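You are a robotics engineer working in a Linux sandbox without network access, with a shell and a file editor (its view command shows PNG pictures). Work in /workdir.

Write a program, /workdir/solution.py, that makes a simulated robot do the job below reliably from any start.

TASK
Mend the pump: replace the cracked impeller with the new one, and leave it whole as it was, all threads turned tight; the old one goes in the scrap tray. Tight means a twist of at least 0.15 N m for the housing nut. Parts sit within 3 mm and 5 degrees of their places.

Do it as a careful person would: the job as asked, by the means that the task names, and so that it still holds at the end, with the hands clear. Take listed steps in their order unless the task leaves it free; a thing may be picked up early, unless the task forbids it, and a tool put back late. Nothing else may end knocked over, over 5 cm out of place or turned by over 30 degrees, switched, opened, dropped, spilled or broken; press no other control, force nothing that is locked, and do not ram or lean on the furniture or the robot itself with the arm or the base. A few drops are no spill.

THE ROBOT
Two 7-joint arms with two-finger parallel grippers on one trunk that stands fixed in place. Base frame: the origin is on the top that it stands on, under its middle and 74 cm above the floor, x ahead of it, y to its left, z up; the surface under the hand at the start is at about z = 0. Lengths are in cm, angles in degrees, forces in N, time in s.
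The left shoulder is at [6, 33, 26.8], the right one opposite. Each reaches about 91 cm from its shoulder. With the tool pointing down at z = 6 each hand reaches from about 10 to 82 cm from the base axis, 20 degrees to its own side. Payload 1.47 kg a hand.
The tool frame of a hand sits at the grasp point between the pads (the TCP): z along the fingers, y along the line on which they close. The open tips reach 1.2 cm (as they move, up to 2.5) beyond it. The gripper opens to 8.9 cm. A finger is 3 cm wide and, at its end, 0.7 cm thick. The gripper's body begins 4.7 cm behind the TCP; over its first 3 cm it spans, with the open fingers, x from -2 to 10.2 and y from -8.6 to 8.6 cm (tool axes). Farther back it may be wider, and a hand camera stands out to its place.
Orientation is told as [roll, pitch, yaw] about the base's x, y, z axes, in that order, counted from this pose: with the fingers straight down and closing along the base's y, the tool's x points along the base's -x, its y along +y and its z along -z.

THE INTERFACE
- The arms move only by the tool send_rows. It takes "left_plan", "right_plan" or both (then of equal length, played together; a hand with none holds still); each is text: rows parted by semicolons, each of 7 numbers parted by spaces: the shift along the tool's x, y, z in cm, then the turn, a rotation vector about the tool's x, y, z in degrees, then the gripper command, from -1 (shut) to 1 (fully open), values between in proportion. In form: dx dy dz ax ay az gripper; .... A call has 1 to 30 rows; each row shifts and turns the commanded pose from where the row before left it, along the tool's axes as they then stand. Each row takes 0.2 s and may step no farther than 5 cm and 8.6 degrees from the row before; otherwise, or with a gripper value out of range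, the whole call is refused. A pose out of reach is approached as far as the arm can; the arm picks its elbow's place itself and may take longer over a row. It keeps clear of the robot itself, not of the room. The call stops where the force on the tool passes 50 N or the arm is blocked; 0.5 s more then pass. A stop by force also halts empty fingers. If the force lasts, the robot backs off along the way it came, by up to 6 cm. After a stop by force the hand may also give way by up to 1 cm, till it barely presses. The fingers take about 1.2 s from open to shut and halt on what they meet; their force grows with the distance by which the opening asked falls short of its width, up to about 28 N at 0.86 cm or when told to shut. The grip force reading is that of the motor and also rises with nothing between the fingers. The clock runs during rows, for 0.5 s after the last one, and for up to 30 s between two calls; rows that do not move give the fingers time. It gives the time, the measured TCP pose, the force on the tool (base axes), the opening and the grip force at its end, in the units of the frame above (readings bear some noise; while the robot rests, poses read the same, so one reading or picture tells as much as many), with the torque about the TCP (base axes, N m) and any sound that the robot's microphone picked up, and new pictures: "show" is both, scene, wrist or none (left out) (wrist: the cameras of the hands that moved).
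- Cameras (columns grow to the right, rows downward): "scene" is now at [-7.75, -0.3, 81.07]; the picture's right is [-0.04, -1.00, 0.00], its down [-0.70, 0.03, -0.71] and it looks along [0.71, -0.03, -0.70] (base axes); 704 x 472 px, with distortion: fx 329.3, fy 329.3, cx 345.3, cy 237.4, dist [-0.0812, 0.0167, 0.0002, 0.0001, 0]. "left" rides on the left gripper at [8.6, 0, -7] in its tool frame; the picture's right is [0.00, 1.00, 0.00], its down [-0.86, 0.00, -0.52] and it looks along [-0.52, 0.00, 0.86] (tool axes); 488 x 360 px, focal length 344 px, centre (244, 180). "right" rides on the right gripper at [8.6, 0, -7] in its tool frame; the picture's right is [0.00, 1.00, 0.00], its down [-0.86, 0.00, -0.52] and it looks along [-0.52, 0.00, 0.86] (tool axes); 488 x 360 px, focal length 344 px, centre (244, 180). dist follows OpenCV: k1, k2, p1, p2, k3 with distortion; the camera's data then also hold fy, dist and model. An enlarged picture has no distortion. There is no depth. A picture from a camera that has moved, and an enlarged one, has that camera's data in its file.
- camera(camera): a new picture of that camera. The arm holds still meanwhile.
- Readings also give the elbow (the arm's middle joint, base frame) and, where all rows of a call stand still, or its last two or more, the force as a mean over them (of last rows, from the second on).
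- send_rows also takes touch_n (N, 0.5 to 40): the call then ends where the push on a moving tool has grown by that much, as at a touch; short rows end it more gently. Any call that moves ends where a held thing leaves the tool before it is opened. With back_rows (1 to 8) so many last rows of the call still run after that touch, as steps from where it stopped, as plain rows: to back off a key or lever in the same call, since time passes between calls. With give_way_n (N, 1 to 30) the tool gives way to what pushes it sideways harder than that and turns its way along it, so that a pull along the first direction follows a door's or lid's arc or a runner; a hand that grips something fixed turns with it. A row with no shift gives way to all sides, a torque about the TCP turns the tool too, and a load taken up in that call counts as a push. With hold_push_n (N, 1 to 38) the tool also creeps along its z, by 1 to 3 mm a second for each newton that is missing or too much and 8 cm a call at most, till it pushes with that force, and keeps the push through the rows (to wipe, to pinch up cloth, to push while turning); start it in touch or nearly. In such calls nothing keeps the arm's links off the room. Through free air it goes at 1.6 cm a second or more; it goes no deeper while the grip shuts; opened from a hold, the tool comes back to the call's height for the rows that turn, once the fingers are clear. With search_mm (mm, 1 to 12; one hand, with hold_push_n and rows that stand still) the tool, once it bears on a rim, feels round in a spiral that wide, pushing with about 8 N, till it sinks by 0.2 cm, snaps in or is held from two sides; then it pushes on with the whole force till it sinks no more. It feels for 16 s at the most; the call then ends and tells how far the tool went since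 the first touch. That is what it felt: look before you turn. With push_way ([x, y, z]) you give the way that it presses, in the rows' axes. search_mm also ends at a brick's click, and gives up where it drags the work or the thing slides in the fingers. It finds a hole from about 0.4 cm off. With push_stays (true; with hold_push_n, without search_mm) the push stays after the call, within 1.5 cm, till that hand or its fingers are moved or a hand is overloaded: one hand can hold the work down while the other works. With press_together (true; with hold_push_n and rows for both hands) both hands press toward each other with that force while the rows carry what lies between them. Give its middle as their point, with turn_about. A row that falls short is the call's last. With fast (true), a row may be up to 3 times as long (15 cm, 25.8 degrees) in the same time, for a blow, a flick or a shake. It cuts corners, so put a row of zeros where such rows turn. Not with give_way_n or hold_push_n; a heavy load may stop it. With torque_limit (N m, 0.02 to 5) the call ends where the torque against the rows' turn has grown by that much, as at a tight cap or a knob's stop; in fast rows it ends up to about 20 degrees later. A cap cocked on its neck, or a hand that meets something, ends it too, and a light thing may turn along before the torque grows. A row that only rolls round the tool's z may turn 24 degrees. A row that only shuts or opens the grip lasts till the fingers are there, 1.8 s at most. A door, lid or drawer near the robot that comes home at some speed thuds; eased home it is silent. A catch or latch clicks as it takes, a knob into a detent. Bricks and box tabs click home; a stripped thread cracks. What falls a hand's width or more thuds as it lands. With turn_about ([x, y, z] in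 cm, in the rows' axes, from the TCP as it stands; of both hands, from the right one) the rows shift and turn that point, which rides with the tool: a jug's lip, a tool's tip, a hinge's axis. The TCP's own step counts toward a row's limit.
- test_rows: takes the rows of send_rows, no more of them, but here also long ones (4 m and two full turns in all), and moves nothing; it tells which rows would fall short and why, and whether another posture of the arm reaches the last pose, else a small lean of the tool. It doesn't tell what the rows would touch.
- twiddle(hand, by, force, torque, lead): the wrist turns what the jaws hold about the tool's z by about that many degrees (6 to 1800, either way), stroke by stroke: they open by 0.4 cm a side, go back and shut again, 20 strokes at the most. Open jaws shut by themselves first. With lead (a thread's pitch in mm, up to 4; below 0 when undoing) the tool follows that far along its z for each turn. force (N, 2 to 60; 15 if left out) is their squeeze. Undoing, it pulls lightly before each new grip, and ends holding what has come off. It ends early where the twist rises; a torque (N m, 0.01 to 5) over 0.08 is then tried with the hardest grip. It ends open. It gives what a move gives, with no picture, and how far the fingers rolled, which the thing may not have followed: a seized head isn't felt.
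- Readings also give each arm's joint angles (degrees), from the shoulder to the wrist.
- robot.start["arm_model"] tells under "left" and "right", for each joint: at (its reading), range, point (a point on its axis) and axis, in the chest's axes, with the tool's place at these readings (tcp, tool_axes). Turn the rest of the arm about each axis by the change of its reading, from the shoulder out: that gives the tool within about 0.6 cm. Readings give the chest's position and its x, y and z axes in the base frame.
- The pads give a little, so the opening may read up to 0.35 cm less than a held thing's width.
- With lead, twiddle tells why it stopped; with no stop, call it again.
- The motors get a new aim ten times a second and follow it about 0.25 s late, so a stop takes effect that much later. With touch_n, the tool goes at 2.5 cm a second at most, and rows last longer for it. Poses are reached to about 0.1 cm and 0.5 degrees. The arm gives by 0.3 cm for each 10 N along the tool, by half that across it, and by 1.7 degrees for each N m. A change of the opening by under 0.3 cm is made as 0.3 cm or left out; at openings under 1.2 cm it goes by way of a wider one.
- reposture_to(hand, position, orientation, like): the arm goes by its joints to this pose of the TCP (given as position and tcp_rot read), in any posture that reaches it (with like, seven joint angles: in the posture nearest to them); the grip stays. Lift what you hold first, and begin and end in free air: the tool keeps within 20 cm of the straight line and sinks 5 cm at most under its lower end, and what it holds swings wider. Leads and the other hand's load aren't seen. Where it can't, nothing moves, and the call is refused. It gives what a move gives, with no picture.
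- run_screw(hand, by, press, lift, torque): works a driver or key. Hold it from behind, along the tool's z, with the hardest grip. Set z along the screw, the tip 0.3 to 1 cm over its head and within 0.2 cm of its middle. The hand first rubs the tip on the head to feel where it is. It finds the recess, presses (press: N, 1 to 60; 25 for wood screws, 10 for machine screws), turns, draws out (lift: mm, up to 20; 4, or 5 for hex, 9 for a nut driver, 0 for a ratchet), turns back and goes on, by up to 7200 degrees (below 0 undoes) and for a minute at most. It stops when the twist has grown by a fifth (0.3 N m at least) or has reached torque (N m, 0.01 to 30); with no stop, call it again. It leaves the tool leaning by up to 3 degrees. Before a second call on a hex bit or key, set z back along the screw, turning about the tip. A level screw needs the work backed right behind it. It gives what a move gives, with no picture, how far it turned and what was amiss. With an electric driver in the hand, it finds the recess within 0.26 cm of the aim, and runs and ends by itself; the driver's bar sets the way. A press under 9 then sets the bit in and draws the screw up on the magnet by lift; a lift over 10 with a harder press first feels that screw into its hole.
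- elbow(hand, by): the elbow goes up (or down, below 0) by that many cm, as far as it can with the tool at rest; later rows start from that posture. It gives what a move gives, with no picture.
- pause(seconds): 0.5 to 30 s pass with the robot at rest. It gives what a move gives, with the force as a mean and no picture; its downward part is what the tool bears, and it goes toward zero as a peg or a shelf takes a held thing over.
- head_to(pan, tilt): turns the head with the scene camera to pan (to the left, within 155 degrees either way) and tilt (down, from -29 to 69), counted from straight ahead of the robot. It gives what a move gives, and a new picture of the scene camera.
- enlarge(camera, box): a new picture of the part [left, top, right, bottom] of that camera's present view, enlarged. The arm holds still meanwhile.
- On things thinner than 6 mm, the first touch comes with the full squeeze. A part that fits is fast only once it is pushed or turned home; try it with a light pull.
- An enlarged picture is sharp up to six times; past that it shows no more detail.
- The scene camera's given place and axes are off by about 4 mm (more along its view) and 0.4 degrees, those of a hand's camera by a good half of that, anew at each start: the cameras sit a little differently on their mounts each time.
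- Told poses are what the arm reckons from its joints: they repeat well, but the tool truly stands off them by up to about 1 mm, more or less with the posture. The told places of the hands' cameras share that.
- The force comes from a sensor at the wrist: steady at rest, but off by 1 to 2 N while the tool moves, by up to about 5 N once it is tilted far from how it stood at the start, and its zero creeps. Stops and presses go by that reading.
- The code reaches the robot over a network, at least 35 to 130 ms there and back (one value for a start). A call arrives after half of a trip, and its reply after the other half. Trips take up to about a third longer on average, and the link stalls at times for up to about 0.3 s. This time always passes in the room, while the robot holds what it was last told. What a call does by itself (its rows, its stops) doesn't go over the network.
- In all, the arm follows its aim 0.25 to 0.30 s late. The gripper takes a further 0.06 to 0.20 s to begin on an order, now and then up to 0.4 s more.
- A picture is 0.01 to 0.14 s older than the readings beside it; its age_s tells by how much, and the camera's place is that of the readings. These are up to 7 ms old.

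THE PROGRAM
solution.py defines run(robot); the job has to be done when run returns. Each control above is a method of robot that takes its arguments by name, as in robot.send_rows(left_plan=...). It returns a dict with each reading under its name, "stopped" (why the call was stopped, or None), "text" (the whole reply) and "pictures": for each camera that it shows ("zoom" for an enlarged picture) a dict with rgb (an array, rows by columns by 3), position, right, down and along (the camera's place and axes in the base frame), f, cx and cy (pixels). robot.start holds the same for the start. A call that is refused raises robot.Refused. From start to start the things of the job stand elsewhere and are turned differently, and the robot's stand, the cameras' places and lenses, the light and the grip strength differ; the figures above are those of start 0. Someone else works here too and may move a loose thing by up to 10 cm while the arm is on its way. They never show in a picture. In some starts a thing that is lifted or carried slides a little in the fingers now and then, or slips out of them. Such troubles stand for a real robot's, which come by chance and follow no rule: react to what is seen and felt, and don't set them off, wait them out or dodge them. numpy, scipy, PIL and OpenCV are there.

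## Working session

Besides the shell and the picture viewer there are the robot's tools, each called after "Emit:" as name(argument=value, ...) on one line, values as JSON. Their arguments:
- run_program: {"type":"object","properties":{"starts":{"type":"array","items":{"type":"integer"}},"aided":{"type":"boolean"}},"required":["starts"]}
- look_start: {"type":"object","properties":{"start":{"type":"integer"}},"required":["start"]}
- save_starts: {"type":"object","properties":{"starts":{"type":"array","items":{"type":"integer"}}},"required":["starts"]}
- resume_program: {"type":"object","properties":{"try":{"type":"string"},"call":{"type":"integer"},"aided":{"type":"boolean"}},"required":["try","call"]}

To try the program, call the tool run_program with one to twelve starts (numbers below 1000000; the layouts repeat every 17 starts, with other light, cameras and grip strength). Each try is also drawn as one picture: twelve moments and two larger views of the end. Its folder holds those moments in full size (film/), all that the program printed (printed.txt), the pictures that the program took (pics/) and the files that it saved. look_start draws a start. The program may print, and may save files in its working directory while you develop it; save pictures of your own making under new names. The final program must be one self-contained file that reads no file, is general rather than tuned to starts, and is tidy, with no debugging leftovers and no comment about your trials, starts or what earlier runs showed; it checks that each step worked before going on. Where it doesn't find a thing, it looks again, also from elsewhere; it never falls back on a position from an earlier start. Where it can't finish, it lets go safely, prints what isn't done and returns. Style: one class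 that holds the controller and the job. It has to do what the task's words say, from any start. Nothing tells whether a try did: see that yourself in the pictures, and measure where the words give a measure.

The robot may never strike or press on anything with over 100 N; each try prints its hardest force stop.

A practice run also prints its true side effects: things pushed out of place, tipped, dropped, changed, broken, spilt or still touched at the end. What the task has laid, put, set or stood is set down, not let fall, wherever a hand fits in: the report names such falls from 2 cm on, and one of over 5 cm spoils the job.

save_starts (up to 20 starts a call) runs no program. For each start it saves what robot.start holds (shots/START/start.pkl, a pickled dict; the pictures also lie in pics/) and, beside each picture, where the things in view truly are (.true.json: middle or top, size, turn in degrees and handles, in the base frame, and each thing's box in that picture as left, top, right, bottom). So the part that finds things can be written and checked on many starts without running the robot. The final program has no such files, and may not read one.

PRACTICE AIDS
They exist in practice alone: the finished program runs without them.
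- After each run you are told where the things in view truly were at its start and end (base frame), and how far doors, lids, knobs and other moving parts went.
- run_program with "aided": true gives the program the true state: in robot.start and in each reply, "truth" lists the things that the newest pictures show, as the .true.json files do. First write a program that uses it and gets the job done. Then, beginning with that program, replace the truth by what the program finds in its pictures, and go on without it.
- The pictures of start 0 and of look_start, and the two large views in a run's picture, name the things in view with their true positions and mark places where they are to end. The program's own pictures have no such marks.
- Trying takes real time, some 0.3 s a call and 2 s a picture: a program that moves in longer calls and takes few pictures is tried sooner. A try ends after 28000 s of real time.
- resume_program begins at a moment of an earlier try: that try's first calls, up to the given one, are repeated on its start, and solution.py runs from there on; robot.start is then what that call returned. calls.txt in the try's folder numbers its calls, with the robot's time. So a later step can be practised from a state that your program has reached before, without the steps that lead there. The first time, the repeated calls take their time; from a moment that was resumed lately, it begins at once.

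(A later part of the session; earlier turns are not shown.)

Emit:
run_program(starts=[312,313,314,315,316,317,318,319,320,321,322,323])

```text
start 312: the program ran to its end; ended at 1214 s after 864 calls; force stops 0; side effects: none; picture: runs/051_start312/film.png
truly, at the start (base frame, cm): impeller middle [11.8, -10.9, 1.7], turned -125.0 degrees; pump housing middle [27.2, -20.0, 9.9], turned -90.0 degrees; housing nut middle [30.6, -20.0, 11.5], turned -90.0 degrees; housing nut middle [23.7, -16.0, 11.5], turned -90.0 degrees; housing nut middle [23.7, -24.0, 11.5], turned -90.0 degrees; scrap tray top [25.7, -1.8, 1.3], turned 62.0 degrees; water pump leaflet middle [57.1, 6.2, 13.3], turned -89.0 degrees; striped t-shirt middle [56.8, -33.0, 3.9], its own corners (two of the hem, then the upper outer ends) [[64.9, -33.5, 0.6], [57.3, -35.3, 0.5], [55.2, -23.2, 0.5], [62.9, -40.3, 0.7]], the middle of its top edge [47.8, -27.7, 0.5], 17% lying open; scrap tray middle [25.7, -1.8, 2.3], turned 62.0 degrees; white washing basket middle [57.7, -32.0, 4.5], turned -90.0 degrees; water pump body middle [26.0, -20.0, 6.4], turned -90.0 degrees
truly, at the end (base frame, cm): pump housing middle [27.0, -20.0, 9.9], turned -90.0 degrees; housing nut middle [30.5, -20.0, 11.5], turned 86.0 degrees; housing nut middle [23.6, -16.0, 11.5], turned -156.0 degrees; housing nut middle [23.6, -24.0, 11.5], turned -69.0 degrees; cracked impeller middle [25.6, -1.7, 2.4], turned -150.0 degrees; scrap tray top [25.7, -1.8, 1.3], turned 62.0 degrees
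To run the first nut down: the first nut slipped out of the fingers.
end 1214.2

start 313: the program ran to its end; ended at 1220 s after 847 calls; force stops 0; side effects: none; picture: runs/051_start313/film.png
truly, at the start (base frame, cm): impeller middle [13.6, 6.1, 2.0], turned 27.0 degrees; pump housing middle [27.2, -5.0, 9.9], turned -90.0 degrees; housing nut middle [30.6, -5.0, 11.5], turned -90.0 degrees; housing nut middle [23.7, -1.0, 11.5], turned -90.0 degrees; housing nut middle [23.7, -9.0, 11.5], turned -90.0 degrees; scrap tray top [34.0, 16.5, 1.3], turned -90.0 degrees; water pump leaflet middle [54.8, 21.0, 13.3], turned -90.0 degrees; water pump body middle [26.0, -5.0, 6.4], turned -90.0 degrees; scrap tray middle [34.0, 16.5, 2.3], turned -90.0 degrees; water pump kit board middle [28.0, -5.0, 0.5], turned -90.0 degrees; striped t-shirt middle [56.9, -18.0, 3.9], its own corners (two of the hem, then the upper outer ends) [[64.9, -18.4, 0.6], [57.3, -20.3, 0.5], [55.2, -8.2, 0.5], [62.9, -25.3, 0.7]], the middle of its top edge [47.8, -12.7, 0.5], 17% lying open; white washing basket middle [57.7, -17.0, 4.5], turned -90.0 degrees
truly, at the end (base frame, cm): pump housing middle [27.4, -5.2, 9.9], turned -90.0 degrees; housing nut middle [30.9, -5.2, 11.5], turned -55.0 degrees; housing nut middle [24.0, -1.2, 11.5], turned -121.0 degrees; housing nut middle [23.9, -9.2, 11.5], turned -39.0 degrees; cracked impeller middle [34.2, 16.6, 2.4], turned -30.0 degrees; scrap tray top [34.1, 16.5, 1.3], turned -90.0 degrees
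To run the second nut down: the second nut was missed by the fingers.
end 1220.1

start 314: the program ran to its end; ended at 1301 s after 899 calls; force stops 0; side effects: none; picture: runs/051_start314/film.png
truly, at the start (base frame, cm): impeller middle [69.6, 11.6, 2.0], turned -144.0 degrees; pump housing middle [60.0, -2.2, 9.9], turned -180.0 degrees; housing nut middle [60.0, -5.6, 11.5], turned -180.0 degrees; housing nut middle [64.0, 1.3, 11.5], turned -180.0 degrees; housing nut middle [56.0, 1.3, 11.5], turned -180.0 degrees; scrap tray top [81.5, -9.0, 1.3], turned -180.0 degrees; striped t-shirt middle [47.0, -31.8, 3.9], its own corners (two of the hem, then the upper outer ends) [[46.5, -39.9, 0.6], [44.7, -32.3, 0.5], [56.8, -30.2, 0.5], [39.7, -37.9, 0.7]], the middle of its top edge [52.3, -22.8, 0.5], 17% lying open; water pump body middle [60.0, -1.0, 6.4], turned -180.0 degrees; white washing basket middle [48.0, -32.7, 4.5], turned 180.0 degrees; water pump kit board middle [60.0, -3.0, 0.5], turned -180.0 degrees
truly, at the end (base frame, cm): impeller middle [60.0, -1.0, 8.6], turned -90.0 degrees; pump housing middle [60.0, -2.2, 9.9], turned 180.0 degrees; housing nut middle [59.9, -5.6, 11.5], turned -53.0 degrees; housing nut middle [63.9, 1.3, 11.5], turned -49.0 degrees; housing nut middle [56.0, 1.3, 11.5], turned -39.0 degrees; cracked impeller middle [82.1, -8.9, 2.4], turned 118.0 degrees; scrap tray top [81.5, -9.0, 1.3], turned 180.0 degrees; blue enamel mug middle [33.4, -79.8, 16.0], turned -30.0 degrees; red enamel mug middle [15.5, -81.6, 16.0], turned -160.0 degrees; egg middle [55.0, -77.0, 14.1], turned 20.0 degrees; striped t-shirt middle [47.0, -31.8, 3.9], its own corners (two of the hem, then the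 upper outer ends) [[46.5, -39.9, 0.6], [44.7, -32.3, 0.5], [56.8, -30.2, 0.5], [39.7, -37.9, 0.7]], the middle of its top edge [52.3, -22.8, 0.5], 17% lying open; white washing basket middle [48.0, -32.7, 4.5], turned 180.0 degrees
To screw the third nut tight: the third nut is not where it was seen.
end 1300.7

start 315: the program ran to its end; ended at 1184 s after 823 calls; force stops 0; side effects: none; picture: runs/051_start315/film.png
truly, at the start (base frame, cm): impeller middle [26.0, 14.8, 2.0], turned 132.0 degrees; pump housing middle [32.2, -5.0, 9.9], turned -90.0 degrees; housing nut middle [35.6, -5.0, 11.5], turned -90.0 degrees; housing nut middle [28.7, -1.0, 11.5], turned -90.0 degrees; housing nut middle [28.7, -9.0, 11.5], turned -90.0 degrees; scrap tray top [39.0, 16.5, 1.3], turned -90.0 degrees; water pump body middle [31.0, -5.0, 6.4], turned -90.0 degrees; water pump kit board middle [33.0, -5.0, 0.5], turned -90.0 degrees; scrap tray middle [39.0, 16.5, 2.3], turned -90.0 degrees; water pump leaflet middle [60.0, 21.1, 13.3], turned -91.0 degrees; striped t-shirt middle [61.9, -18.0, 3.9], its own corners (two of the hem, then the upper outer ends) [[69.9, -18.4, 0.6], [62.3, -20.3, 0.5], [60.2, -8.2, 0.5], [67.9, -25.3, 0.7]], the middle of its top edge [52.8, -12.7, 0.5], 17% lying open; white washing basket middle [62.7, -17.0, 4.5], turned -90.0 degrees
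truly, at the end (base frame, cm): pump housing middle [32.1, -5.1, 9.9], turned -90.0 degrees; housing nut middle [35.5, -5.0, 11.5], turned 177.0 degrees; housing nut middle [28.6, -1.0, 11.5], turned -37.0 degrees; housing nut middle [28.6, -9.0, 11.5], turned 0.0 degrees; cracked impeller middle [39.0, 16.5, 2.4], turned -30.0 degrees; scrap tray top [39.0, 16.5, 1.3], turned -90.0 degrees
To run the first nut down: the first nut slipped out of the fingers.
end 1183.5

start 316: the program ran to its end; ended at 1176 s after 835 calls; force stops 0; side effects: none; picture: runs/051_start316/film.png
truly, at the start (base frame, cm): impeller middle [16.1, -3.9, 1.6], turned 147.0 degrees; pump housing middle [32.2, -15.0, 9.9], turned -90.0 degrees; housing nut middle [35.6, -15.0, 11.5], turned -90.0 degrees; housing nut middle [28.7, -11.0, 11.5], turned -90.0 degrees; housing nut middle [28.7, -19.0, 11.5], turned -90.0 degrees; scrap tray top [35.4, 3.2, 1.3], turned -86.0 degrees; striped t-shirt middle [61.9, -28.0, 3.9], its own corners (two of the hem, then the upper outer ends) [[69.9, -28.4, 0.6], [62.3, -30.3, 0.5], [60.2, -18.2, 0.5], [67.9, -35.3, 0.7]], the middle of its top edge [52.8, -22.7, 0.5], 17% lying open; water pump body middle [31.0, -15.0, 6.4], turned -90.0 degrees; white washing basket middle [62.7, -27.0, 4.5], turned -90.0 degrees; water pump kit board middle [33.0, -15.0, 0.5], turned -90.0 degrees; water pump leaflet middle [60.2, 15.3, 13.3], turned -91.0 degrees; scrap tray middle [35.4, 3.2, 2.3], turned -86.0 degrees
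truly, at the end (base frame, cm): impeller middle [31.0, -15.1, 8.6], turned 180.0 degrees; pump housing middle [32.2, -15.1, 9.9], turned -90.0 degrees; housing nut middle [35.6, -15.1, 11.5], turned -40.0 degrees; housing nut middle [28.7, -11.1, 11.5], turned -20.0 degrees; housing nut middle [28.7, -19.0, 11.5], turned -23.0 degrees; cracked impeller middle [35.3, 3.1, 2.4], turned -120.0 degrees; scrap tray top [35.4, 3.1, 1.3], turned -86.0 degrees
To put the housing back: the housing slipped out of the fingers.
end 1175.8

start 317: the program ran to its end; ended at 1334 s after 905 calls; force stops 0; side effects: none; picture: runs/051_start317/film.png
truly, at the start (base frame, cm): impeller middle [69.4, 13.9, 1.6], turned 109.0 degrees; pump housing middle [60.0, -2.2, 9.9], turned -180.0 degrees; housing nut middle [60.0, -5.6, 11.5], turned -180.0 degrees; housing nut middle [64.0, 1.3, 11.5], turned -180.0 degrees; housing nut middle [56.0, 1.3, 11.5], turned -180.0 degrees; scrap tray top [81.5, -9.0, 1.3], turned 180.0 degrees; striped t-shirt middle [47.0, -31.8, 3.9], its own corners (two of the hem, then the upper outer ends) [[46.5, -39.9, 0.6], [44.7, -32.3, 0.5], [56.8, -30.2, 0.5], [39.7, -37.9, 0.7]], the middle of its top edge [52.3, -22.8, 0.5], 17% lying open; white washing basket middle [48.0, -32.7, 4.5], turned 180.0 degrees; water pump body middle [60.0, -1.0, 6.4], turned 180.0 degrees; water pump kit board middle [60.0, -3.0, 0.5], turned 180.0 degrees
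truly, at the end (base frame, cm): impeller middle [60.0, -0.8, 8.6], turned -90.0 degrees; pump housing middle [60.0, -1.9, 9.9], turned -180.0 degrees; housing nut middle [60.0, -5.4, 11.5], turned -47.0 degrees; housing nut middle [64.0, 1.5, 11.5], turned -36.0 degrees; housing nut middle [56.0, 1.5, 11.5], turned -159.0 degrees; cracked impeller middle [82.0, -8.9, 2.4], turned 119.0 degrees; scrap tray top [81.5, -8.9, 1.3], turned -180.0 degrees; blue enamel mug middle [33.4, -79.8, 16.0], turned -30.0 degrees; egg middle [55.0, -77.0, 14.1], turned 20.0 degrees; striped t-shirt middle [47.0, -31.8, 3.9], its own corners (two of the hem, then the upper outer ends) [[46.5, -39.9, 0.6], [44.7, -32.3, 0.5], [56.8, -30.2, 0.5], [39.7, -37.9, 0.7]], the middle of its top edge [52.3, -22.8, 0.5], 17% lying open; white washing basket middle [48.0, -32.7, 4.5], turned 180.0 degrees
To put the housing back: the housing slipped out of the fingers.
end 1333.7

start 318: the program ran to its end; ended at 1725 s after 1240 calls; force stops 0; side effects: none; picture: runs/051_start318/film.png
truly, at the start (base frame, cm): impeller middle [26.6, 11.8, 2.0], turned -128.0 degrees; pump housing middle [32.2, -5.0, 9.9], turned -90.0 degrees; housing nut middle [35.6, -5.0, 11.5], turned -90.0 degrees; housing nut middle [28.7, -1.0, 11.5], turned -90.0 degrees; housing nut middle [28.7, -9.0, 11.5], turned -90.0 degrees; scrap tray top [39.0, 16.5, 1.3], turned -90.0 degrees; water pump leaflet middle [60.9, 22.1, 13.3], turned -92.0 degrees; scrap tray middle [39.0, 16.5, 2.3], turned -90.0 degrees; water pump body middle [31.0, -5.0, 6.4], turned -90.0 degrees; water pump kit board middle [33.0, -5.0, 0.5], turned -90.0 degrees; striped t-shirt middle [61.9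, -18.0, 3.9], its own corners (two of the hem, then the upper outer ends) [[69.9, -18.4, 0.6], [62.3, -20.3, 0.5], [60.2, -8.2, 0.5], [67.9, -25.3, 0.7]], the middle of its top edge [52.8, -12.7, 0.5], 17% lying open; white washing basket middle [62.7, -17.0, 4.5], turned -90.0 degrees
truly, at the end (base frame, cm): pump housing middle [33.5, -5.3, 9.9], turned -87.0 degrees; housing nut middle [36.8, -5.2, 11.5], turned 39.0 degrees; housing nut middle [29.7, -1.6, 11.5], turned -58.0 degrees; housing nut middle [30.2, -9.6, 11.5], turned 36.0 degrees; cracked impeller middle [39.4, 16.3, 2.4], turned 59.0 degrees; scrap tray top [39.4, 16.3, 1.3], turned -90.0 degrees
To fit the new impeller: the new impeller was missed by the fingers.
To fit the new impeller: the new impeller did not sit home.
To fit the new impeller: the new impeller did not sit home.
To fit the new impeller: the new impeller was missed by the fingers.
To run the second nut down: the second nut was missed by the fingers.
end 1724.5

start 319: the program ran to its end; ended at 1212 s after 809 calls; force stops 0; side effects: none; picture: runs/051_start319/film.png
truly, at the start (base frame, cm): impeller middle [12.7, 6.5, 1.1], turned -49.0 degrees; pump housing middle [32.2, -10.0, 9.9], turned -90.0 degrees; housing nut middle [35.6, -10.0, 11.5], turned -90.0 degrees; housing nut middle [28.7, -6.0, 11.5], turned -90.0 degrees; housing nut middle [28.7, -14.0, 11.5], turned -90.0 degrees; scrap tray top [39.0, 11.5, 1.3], turned -90.0 degrees; scrap tray middle [39.0, 11.5, 2.3], turned -90.0 degrees; water pump body middle [31.0, -10.0, 6.4], turned -90.0 degrees; water pump leaflet middle [59.6, 23.7, 13.3], turned -90.0 degrees; water pump kit board middle [33.0, -10.0, 0.5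], turned -90.0 degrees; striped t-shirt middle [61.9, -23.0, 3.9], its own corners (two of the hem, then the upper outer ends) [[69.9, -23.4, 0.6], [62.3, -25.3, 0.5], [60.2, -13.2, 0.5], [67.9, -30.3, 0.7]], the middle of its top edge [52.8, -17.7, 0.5], 17% lying open; white washing basket middle [62.7, -22.0, 4.5], turned -90.0 degrees
truly, at the end (base frame, cm): pump housing middle [32.4, -10.0, 9.9], turned -90.0 degrees; housing nut middle [35.8, -10.0, 11.5], turned 117.0 degrees; housing nut middle [28.9, -6.0, 11.5], turned 22.0 degrees; housing nut middle [28.9, -14.0, 11.5], turned -66.0 degrees; cracked impeller middle [39.0, 11.5, 2.4], turned -120.0 degrees; scrap tray top [39.1, 11.5, 1.3], turned -90.0 degrees
end 1212.2

start 320: the program ran to its end; ended at 1189 s after 852 calls; force stops 0; side effects: none; picture: runs/051_start320/film.png
truly, at the start (base frame, cm): impeller middle [9.4, 0.4, 1.1], turned 82.0 degrees; pump housing middle [27.2, -10.0, 9.9], turned -90.0 degrees; housing nut middle [30.6, -10.0, 11.5], turned -90.0 degrees; housing nut middle [23.7, -6.0, 11.5], turned -90.0 degrees; housing nut middle [23.7, -14.0, 11.5], turned -90.0 degrees; scrap tray top [29.9, 8.5, 1.3], turned 57.0 degrees; scrap tray middle [29.9, 8.5, 2.3], turned 57.0 degrees; water pump leaflet middle [55.5, 20.2, 13.3], turned -88.0 degrees; water pump body middle [26.0, -10.0, 6.4], turned -90.0 degrees; water pump kit board middle [28.0, -10.0, 0.5], turned -90.0 degrees; striped t-shirt middle [56.9, -23.0, 3.9], its own corners (two of the hem, then the upper outer ends) [[64.9, -23.4, 0.6], [57.3, -25.3, 0.5], [55.2, -13.2, 0.5], [62.9, -30.3, 0.7]], the middle of its top edge [47.8, -17.7, 0.5], 17% lying open;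 white washing basket middle [57.7, -22.0, 4.5], turned -90.0 degrees
truly, at the end (base frame, cm): pump housing middle [27.0, -10.3, 9.9], turned -90.0 degrees; housing nut middle [30.4, -10.3, 11.5], turned 99.0 degrees; housing nut middle [23.5, -6.3, 11.5], turned -81.0 degrees; housing nut middle [23.5, -14.2, 11.5], turned -92.0 degrees; cracked impeller middle [29.8, 8.5, 2.4], turned -151.0 degrees; scrap tray top [29.8, 8.4, 1.3], turned 57.0 degrees
To run the second nut down: the second nut was missed by the fingers.
end 1189.3

start 321: the program ran to its end; ended at 1272 s after 874 calls; force stops 0; side effects: none; picture: runs/051_start321/film.png
truly, at the start (base frame, cm): impeller middle [74.8, 12.5, 1.9], turned -73.0 degrees; pump housing middle [60.0, -2.2, 9.9], turned -180.0 degrees; housing nut middle [60.0, -5.6, 11.5], turned -180.0 degrees; housing nut middle [64.0, 1.3, 11.5], turned -180.0 degrees; housing nut middle [56.0, 1.3, 11.5], turned -180.0 degrees; scrap tray top [81.5, -9.0, 1.3], turned 180.0 degrees; striped t-shirt middle [47.0, -31.8, 3.9], its own corners (two of the hem, then the upper outer ends) [[46.5, -39.9, 0.6], [44.7, -32.3, 0.5], [56.8, -30.2, 0.5], [39.7, -37.9, 0.7]], the middle of its top edge [52.3, -22.8, 0.5], 17% lying open; white washing basket middle [48.0, -32.7, 4.5], turned 180.0 degrees; water pump body middle [60.0, -1.0, 6.4], turned 180.0 degrees; water pump kit board middle [60.0, -3.0, 0.5], turned 180.0 degrees
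truly, at the end (base frame, cm): impeller middle [59.9, -0.8, 8.6], turned 45.0 degrees; pump housing middle [60.0, -1.9, 9.9], turned 180.0 degrees; housing nut middle [59.9, -5.4, 11.5], turned -47.0 degrees; housing nut middle [63.9, 1.5, 11.5], turned -41.0 degrees; housing nut middle [56.0, 1.6, 11.5], turned -170.0 degrees; cracked impeller middle [82.0, -8.7, 2.4], turned 119.0 degrees; scrap tray top [81.5, -8.9, 1.3], turned 180.0 degrees; striped t-shirt middle [47.0, -31.8, 3.9], its own corners (two of the hem, then the upper outer ends) [[46.5, -39.9, 0.6], [44.7, -32.3, 0.5], [56.8, -30.2, 0.5], [39.7, -37.9, 0.7]], the middle of its top edge [52.3, -22.8, 0.5], 17% lying open; white washing basket middle [48.0, -32.7, 4.5], turned 180.0 degrees
end 1271.6

start 322: the program ran to its end; ended at 1185 s after 807 calls; force stops 0; side effects: none; picture: runs/051_start322/film.png
truly, at the start (base frame, cm): impeller middle [22.3, -1.0, 2.0], turned 17.0 degrees; pump housing middle [27.2, -15.0, 9.9], turned -90.0 degrees; housing nut middle [30.6, -15.0, 11.5], turned -90.0 degrees; housing nut middle [23.7, -11.0, 11.5], turned -90.0 degrees; housing nut middle [23.7, -19.0, 11.5], turned -90.0 degrees; scrap tray top [34.0, 6.5, 1.3], turned -90.0 degrees; water pump leaflet middle [54.8, 13.0, 13.3], turned -89.0 degrees; scrap tray middle [34.0, 6.5, 2.3], turned -90.0 degrees; striped t-shirt middle [56.9, -28.0, 3.9], its own corners (two of the hem, then the upper outer ends) [[64.9, -28.4, 0.6], [57.3, -30.3, 0.5], [55.2, -18.2, 0.5], [62.9, -35.3, 0.7]], the middle of its top edge [47.8, -22.7, 0.5], 17% lying open; white washing basket middle [57.7, -27.0, 4.5], turned -90.0 degrees; water pump body middle [26.0, -15.0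, 6.4], turned -90.0 degrees; water pump kit board middle [28.0, -15.0, 0.5], turned -90.0 degrees
truly, at the end (base frame, cm): pump housing middle [27.3, -15.1, 9.9], turned -90.0 degrees; housing nut middle [30.7, -15.0, 11.5], turned -19.0 degrees; housing nut middle [23.8, -11.0, 11.5], turned -71.0 degrees; housing nut middle [23.8, -19.0, 11.5], turned -99.0 degrees; cracked impeller middle [34.2, 6.4, 2.4], turned -121.0 degrees; scrap tray top [34.0, 6.4, 1.3], turned -90.0 degrees
end 1184.5

start 323: the program ran to its end; ended at 1233 s after 1195 calls; force stops 0; side effects: seapump nut1 is still touched; picture: runs/051_start323/film.png
truly, at the start (base frame, cm): impeller middle [75.0, 12.6, 1.9], turned -99.0 degrees; pump housing middle [60.0, -2.2, 9.9], turned -180.0 degrees; housing nut middle [60.0, -5.6, 11.5], turned -180.0 degrees; housing nut middle [64.0, 1.3, 11.5], turned -180.0 degrees; housing nut middle [56.0, 1.3, 11.5], turned -180.0 degrees; scrap tray top [81.5, -9.0, 1.3], turned 180.0 degrees; striped t-shirt middle [47.0, -31.8, 3.9], its own corners (two of the hem, then the upper outer ends) [[46.5, -39.9, 0.6], [44.7, -32.3, 0.5], [56.8, -30.2, 0.5], [39.7, -37.9, 0.7]], the middle of its top edge [52.3, -22.8, 0.5], 17% lying open; white washing basket middle [48.0, -32.7, 4.5], turned 180.0 degrees; water pump body middle [60.0, -1.0, 6.4], turned 180.0 degrees; water pump kit board middle [60.0, -3.0, 0.5], turned 180.0 degrees
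truly, at the end (base frame, cm): impeller middle [60.1, -0.9, 8.6], turned 0.0 degrees; pump housing middle [60.1, -2.1, 9.9], turned -180.0 degrees; housing nut middle [60.0, -5.5, 11.6], turned -146.0 degrees; housing nut middle [25.3, -56.0, 30.8], turned -49.0 degrees; housing nut middle [60.4, -13.8, 1.9], turned -80.0 degrees; cracked impeller middle [81.6, -8.7, 2.4], turned 118.0 degrees; scrap tray top [81.5, -9.0, 1.3], turned -180.0 degrees; egg middle [55.0, -77.0, 14.1], turned 20.0 degrees; striped t-shirt middle [47.0, -31.8, 3.9], its own corners (two of the hem, then the upper outer ends) [[46.5, -39.9, 0.6], [44.7, -32.3, 0.5], [56.8, -30.2, 0.5], [39.7, -37.9, 0.7]], the middle of its top edge [52.3, -22.8, 0.5], 17% lying open; white washing basket middle [48.0, -32.7, 4.5], turned 180.0 degrees
To take off the first nut: the first nut slipped out of the fingers.
To run the second nut down: the second nut slipped out of the fingers.
To run the second nut down: the second nut was missed by the fingers.
To run the second nut down: the second nut was missed by the fingers.
To run the second nut down: the second nut is not where it was seen.
To run the second nut down: the right hand finds no way to the pump.
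To run the second nut down: it found no way there; nothing moved.
To run the second nut down: it found no way there; nothing moved.
To run the second nut down: the right hand finds no place for the second nut.
To run the second nut down: the right hand finds no place for the second nut.
To run the second nut down: it found no way there; nothing moved.
To run the second nut down: the right hand finds no place for the second nut.
To run the second nut down: the right hand finds no place for the second nut.
GAVE UP 9
end 1223.1
```

```bash
cd /workdir; python3 dev/ev.py runs/051_start3{12,13,14,15,16,17,18,19,20,21,22}; grep -n "PRINT\|== step" runs/051_start323/log.txt
```

```text
051_start312 s6 c305 #29 new impeller r3 [-1.5  0.4] q0.93 | s6 c326 #33 held new impeller [ 0.05  0.02 -0.36] q0.99 lean [ 0. -1.] | s8 c436 ['heard: thud', 'stopped in row 9 (left hand): the held thing left the tool; the commanded | s8 c436 the first nut slipped out of the fingers. | s8 c440 #51 first nut r0.6 [0.3 0.6] q0.42 | s8 c446 #52 first nut r3 [0. 0.] q0.00 | s8 c446 #53 first nut r3 [ 0.5 -3.8] q0.66 | s8 c451 #54 first nut r3 [ 2.5 -0.3] q0.55 | s8 c451 #55 first nut r3 [ 1.4 -0.8] q0.80 | s8 c454 #57 first nut r2.6 [0. 0.] q0.00 | s8 c454 #58 first nut r2.6 [-1.1  1.1] q0.66 | s8 c454 #59 first nut r2.6 [ 1.4 -1. ] q0.22 | s8 c454 #60 first nut r2.6 [-1.9  1.2] q0.62 | s8 c454 #61 first nut r2.6 [ 1.1 -2.1] q0.36
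051_start313 s5 c285 #24 tray r3 [-0.9  0.5] q0.93 | s5 c299 #27 old impeller r2 [0.2 0.2] q0.68 | s5 c299 #28 old impeller r2 [0.5 0.8] q1.00 | s6 c305 #29 new impeller r3 [-0.9  0.8] q0.99 | s9 c534 the second nut was missed by the fingers. | s9 c538 #58 second nut r3 [ 3.1 -0.1] q0.39 | s9 c538 #59 second nut r3 [ 3.8 -0.6] q0.43 | s9 c543 #60 second nut r3 [ 1.3 -2. ] q0.33 | s9 c543 #61 second nut r3 [2.3 0.2] q0.40 | s9 c546 #62 second nut r2.6 [-0.5 -1. ] q0.24 | s9 c546 #63 second nut r2.6 [-2.4 -2. ] q0.45 | s9 c546 #64 second nut r2.6 [-0.5  0.6] q0.86 | s9 c546 #65 second nut r2.6 [-0.5  0.6] q0.89 | s9 c546 #66 second nut r2.6 [1.6 0.2] q0.52
051_start314 s5 c278 #23 held old impeller [ 0.16 -0.01  0.47] q0.99 lean [ 1. -1.] | s5 c283 #24 tray r3 [0.7 0. ] q0.70 | s5 c283 #25 held old impeller [ 0.07 -0.01 -0.47] q1.00 lean [  9. -28.] | s5 c297 #27 old impeller r2 [ 1.5 -0.2] q0.66 | s5 c297 #28 old impeller r2 [0.6 0.6] q0.97 | s6 c323 #35 new impeller r3 [0.7 0.7] q0.98 | s10 c697 #76 third nut r1 [-0.5 -0.9] q0.28 | s10 c697 #77 third nut r1 [-0.5 -0.9] q0.36 | s10 c697 the third nut is not where it was seen. | s10 c703 #78 third nut r3 [-2.5 -1.6] q0.43 | s10 c703 #79 third nut r3 [-2.3 -1.9] q0.45 | s10 c708 #80 third nut r3 [-2.2  1.8] q0.22 | s10 c708 #81 third nut r3 [-1.8 -0.5] q0.36 | s10 c711 #83 third nut r2.6 [-0.5  2.5] q0.09
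051_start315 s5 c287 #24 tray r3 [0.4 0.7] q0.84 | s5 c301 #27 old impeller r2 [0.1 0.3] q0.68 | s5 c301 #28 old impeller r2 [0.4 0.8] q1.00 | s6 c307 #29 new impeller r3 [0.5 0.8] q0.99 | s8 c426 ['stopped in row 3 (right hand): the held thing left the tool; the commanded pose is now t | s8 c426 the first nut slipped out of the fingers.
051_start316 s5 c288 #24 tray r3 [0.6 0.8] q0.78 | s7 c394 ['stopped in row 3 (left hand): the held thing left the tool; the commanded pose is now th | s7 c394 the housing slipped out of the fingers. | s7 c423 #46 held housing [ 0.01  0.04 -0.49] q0.96 lean [0. 0.]
051_start317 s5 c286 #24 tray r3 [-0.   0.7] q0.67 | s5 c300 #27 old impeller r2 [1.  0.3] q0.55 | s5 c300 #28 old impeller r2 [0.7 0.3] q0.98 | s6 c326 #35 new impeller r3 [0.6 0.5] q1.00 | s7 c443 ['heard: thud', 'stopped in row 8 (right hand): the held thing left the tool; the commande | s7 c443 the housing slipped out of the fingers. | s7 c448 #51 housing r3 [-0.9  1.5] q0.22 | s7 c448 #52 housing r3 [2.5 1.2] q0.35 | s7 c453 #53 housing r3 [-1.9 -1.2] q0.25 | s7 c453 #54 housing r3 [0.5 4.1] q0.59 | s7 c457 #55 housing r11 [-4.4 -3.2] q0.77 | s7 c461 #56 housing r11 [-4.4 -3.2] q0.90
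051_start318 s5 c303 #23 held old impeller [-0.35 -0.08 -0.32] q0.97 lean [-0. -1.] | s5 c308 #24 tray r3 [0.9 0.8] q0.99 | s6 c327 #28 new impeller r3 [0.7 0.7] q0.99 | s6 c390 #36 new impeller r0.6 [-0.1 -0.4] q0.39 | s6 c398 #38 new impeller r0.6 [ 0.3 -0.5] q0.47 | s6 c406 #40 new impeller r0.6 [-0.   0.5] q0.47 | s6 c414 the new impeller was missed by the fingers. | s6 c418 #41 pump r2 [ 0.1 -0. ] q0.70 | s6 c418 #42 new impeller r0.6 [ 0.8 -0.2] q0.49 | s6 c423 #43 new impeller r3 [ 1.4 -0.1] q0.47 | s6 c423 #44 new impeller r3 [ 1.4 -2.3] q0.97 | s6 c511 #56 new impeller r0.6 [ 0.8 -0.3] q0.56 | s6 c519 #58 new impeller r0.6 [-0.3 -0.8] q0.45 | s6 c527 #60 new impeller r0.6 [ 0.8 -0.4] q0.54
051_start319 s5 c280 #23 held old impeller [-0.24  0.34 -0.44] q0.99 lean [-0.  0.] | s5 c285 #25 held old impeller [0.33 0.14 0.49] q1.00 lean [-0. -0.] | s5 c299 #27 old impeller r2 [ 0.3 -0.5] q0.71 | s5 c299 #28 old impeller r2 [ 0.3 -0.7] q0.98 | s6 c305 #29 new impeller r3 [1.5 0.4] q0.99
051_start320 s9 c546 the second nut was missed by the fingers. | s9 c550 #58 second nut r3 [-2.6 -0.1] q0.19 | s9 c550 #59 second nut r3 [-2.   0.6] q0.38 | s9 c555 #60 second nut r3 [-2.8  0.7] q0.25 | s9 c555 #61 second nut r3 [-1.9  1.5] q0.44
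051_start321 s5 c286 #24 tray r3 [ 1.3 -0.9] q0.91 | s5 c300 #27 old impeller r2 [1.5 0.1] q0.63 | s5 c300 #28 old impeller r2 [0.6 0.8] q0.99 | s6 c326 #35 new impeller r3 [ 0.7 -0.2] q0.58 | s6 c326 #36 new impeller r3 [ 1.  -0.7] q0.99
051_start322 
1:== step 0 find the kit call 0 clock 0.0
22:== step 1 take off the first nut call 27 clock 35.7
91:PRINT To take off the first nut: the first nut slipped out of the fingers.
123:== step 2 take off the second nut call 115 clock 178.9
198:== step 3 take off the third nut call 182 clock 291.0
273:== step 4 take off the housing call 249 clock 404.4
312:== step 5 put the old impeller in the scrap tray call 280 clock 445.3
371:== step 6 fit the new impeller call 323 clock 504.3
509:== step 7 put the housing back call 444 clock 677.9
564:== step 8 run the first nut down call 485 clock 719.9
698:== step 9 run the second nut down call 601 clock 889.5
724:PRINT To run the second nut down: the second nut slipped out of the fingers.
770:PRINT To run the second nut down: the second nut was missed by the fingers.
790:PRINT To run the second nut down: the second nut was missed by the fingers.
844:PRINT To run the second nut down: the second nut is not where it was seen.
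1076:PRINT To run the second nut down: the right hand finds no way to the pump.
1081:PRINT To run the second nut down: it found no way there; nothing moved.
1085:PRINT To run the second nut down: it found no way there; nothing moved.
1160:PRINT To run the second nut down: the right hand finds no place for the second nut.
1235:PRINT To run the second nut down: the right hand finds no place for the second nut.
1238:PRINT To run the second nut down: it found no way there; nothing moved.
1313:PRINT To run the second nut down: the right hand finds no place for the second nut.
1388:PRINT To run the second nut down: the right hand finds no place for the second nut.
1389:PRINT GAVE UP 9
1390:PRINT end 1223.1
```

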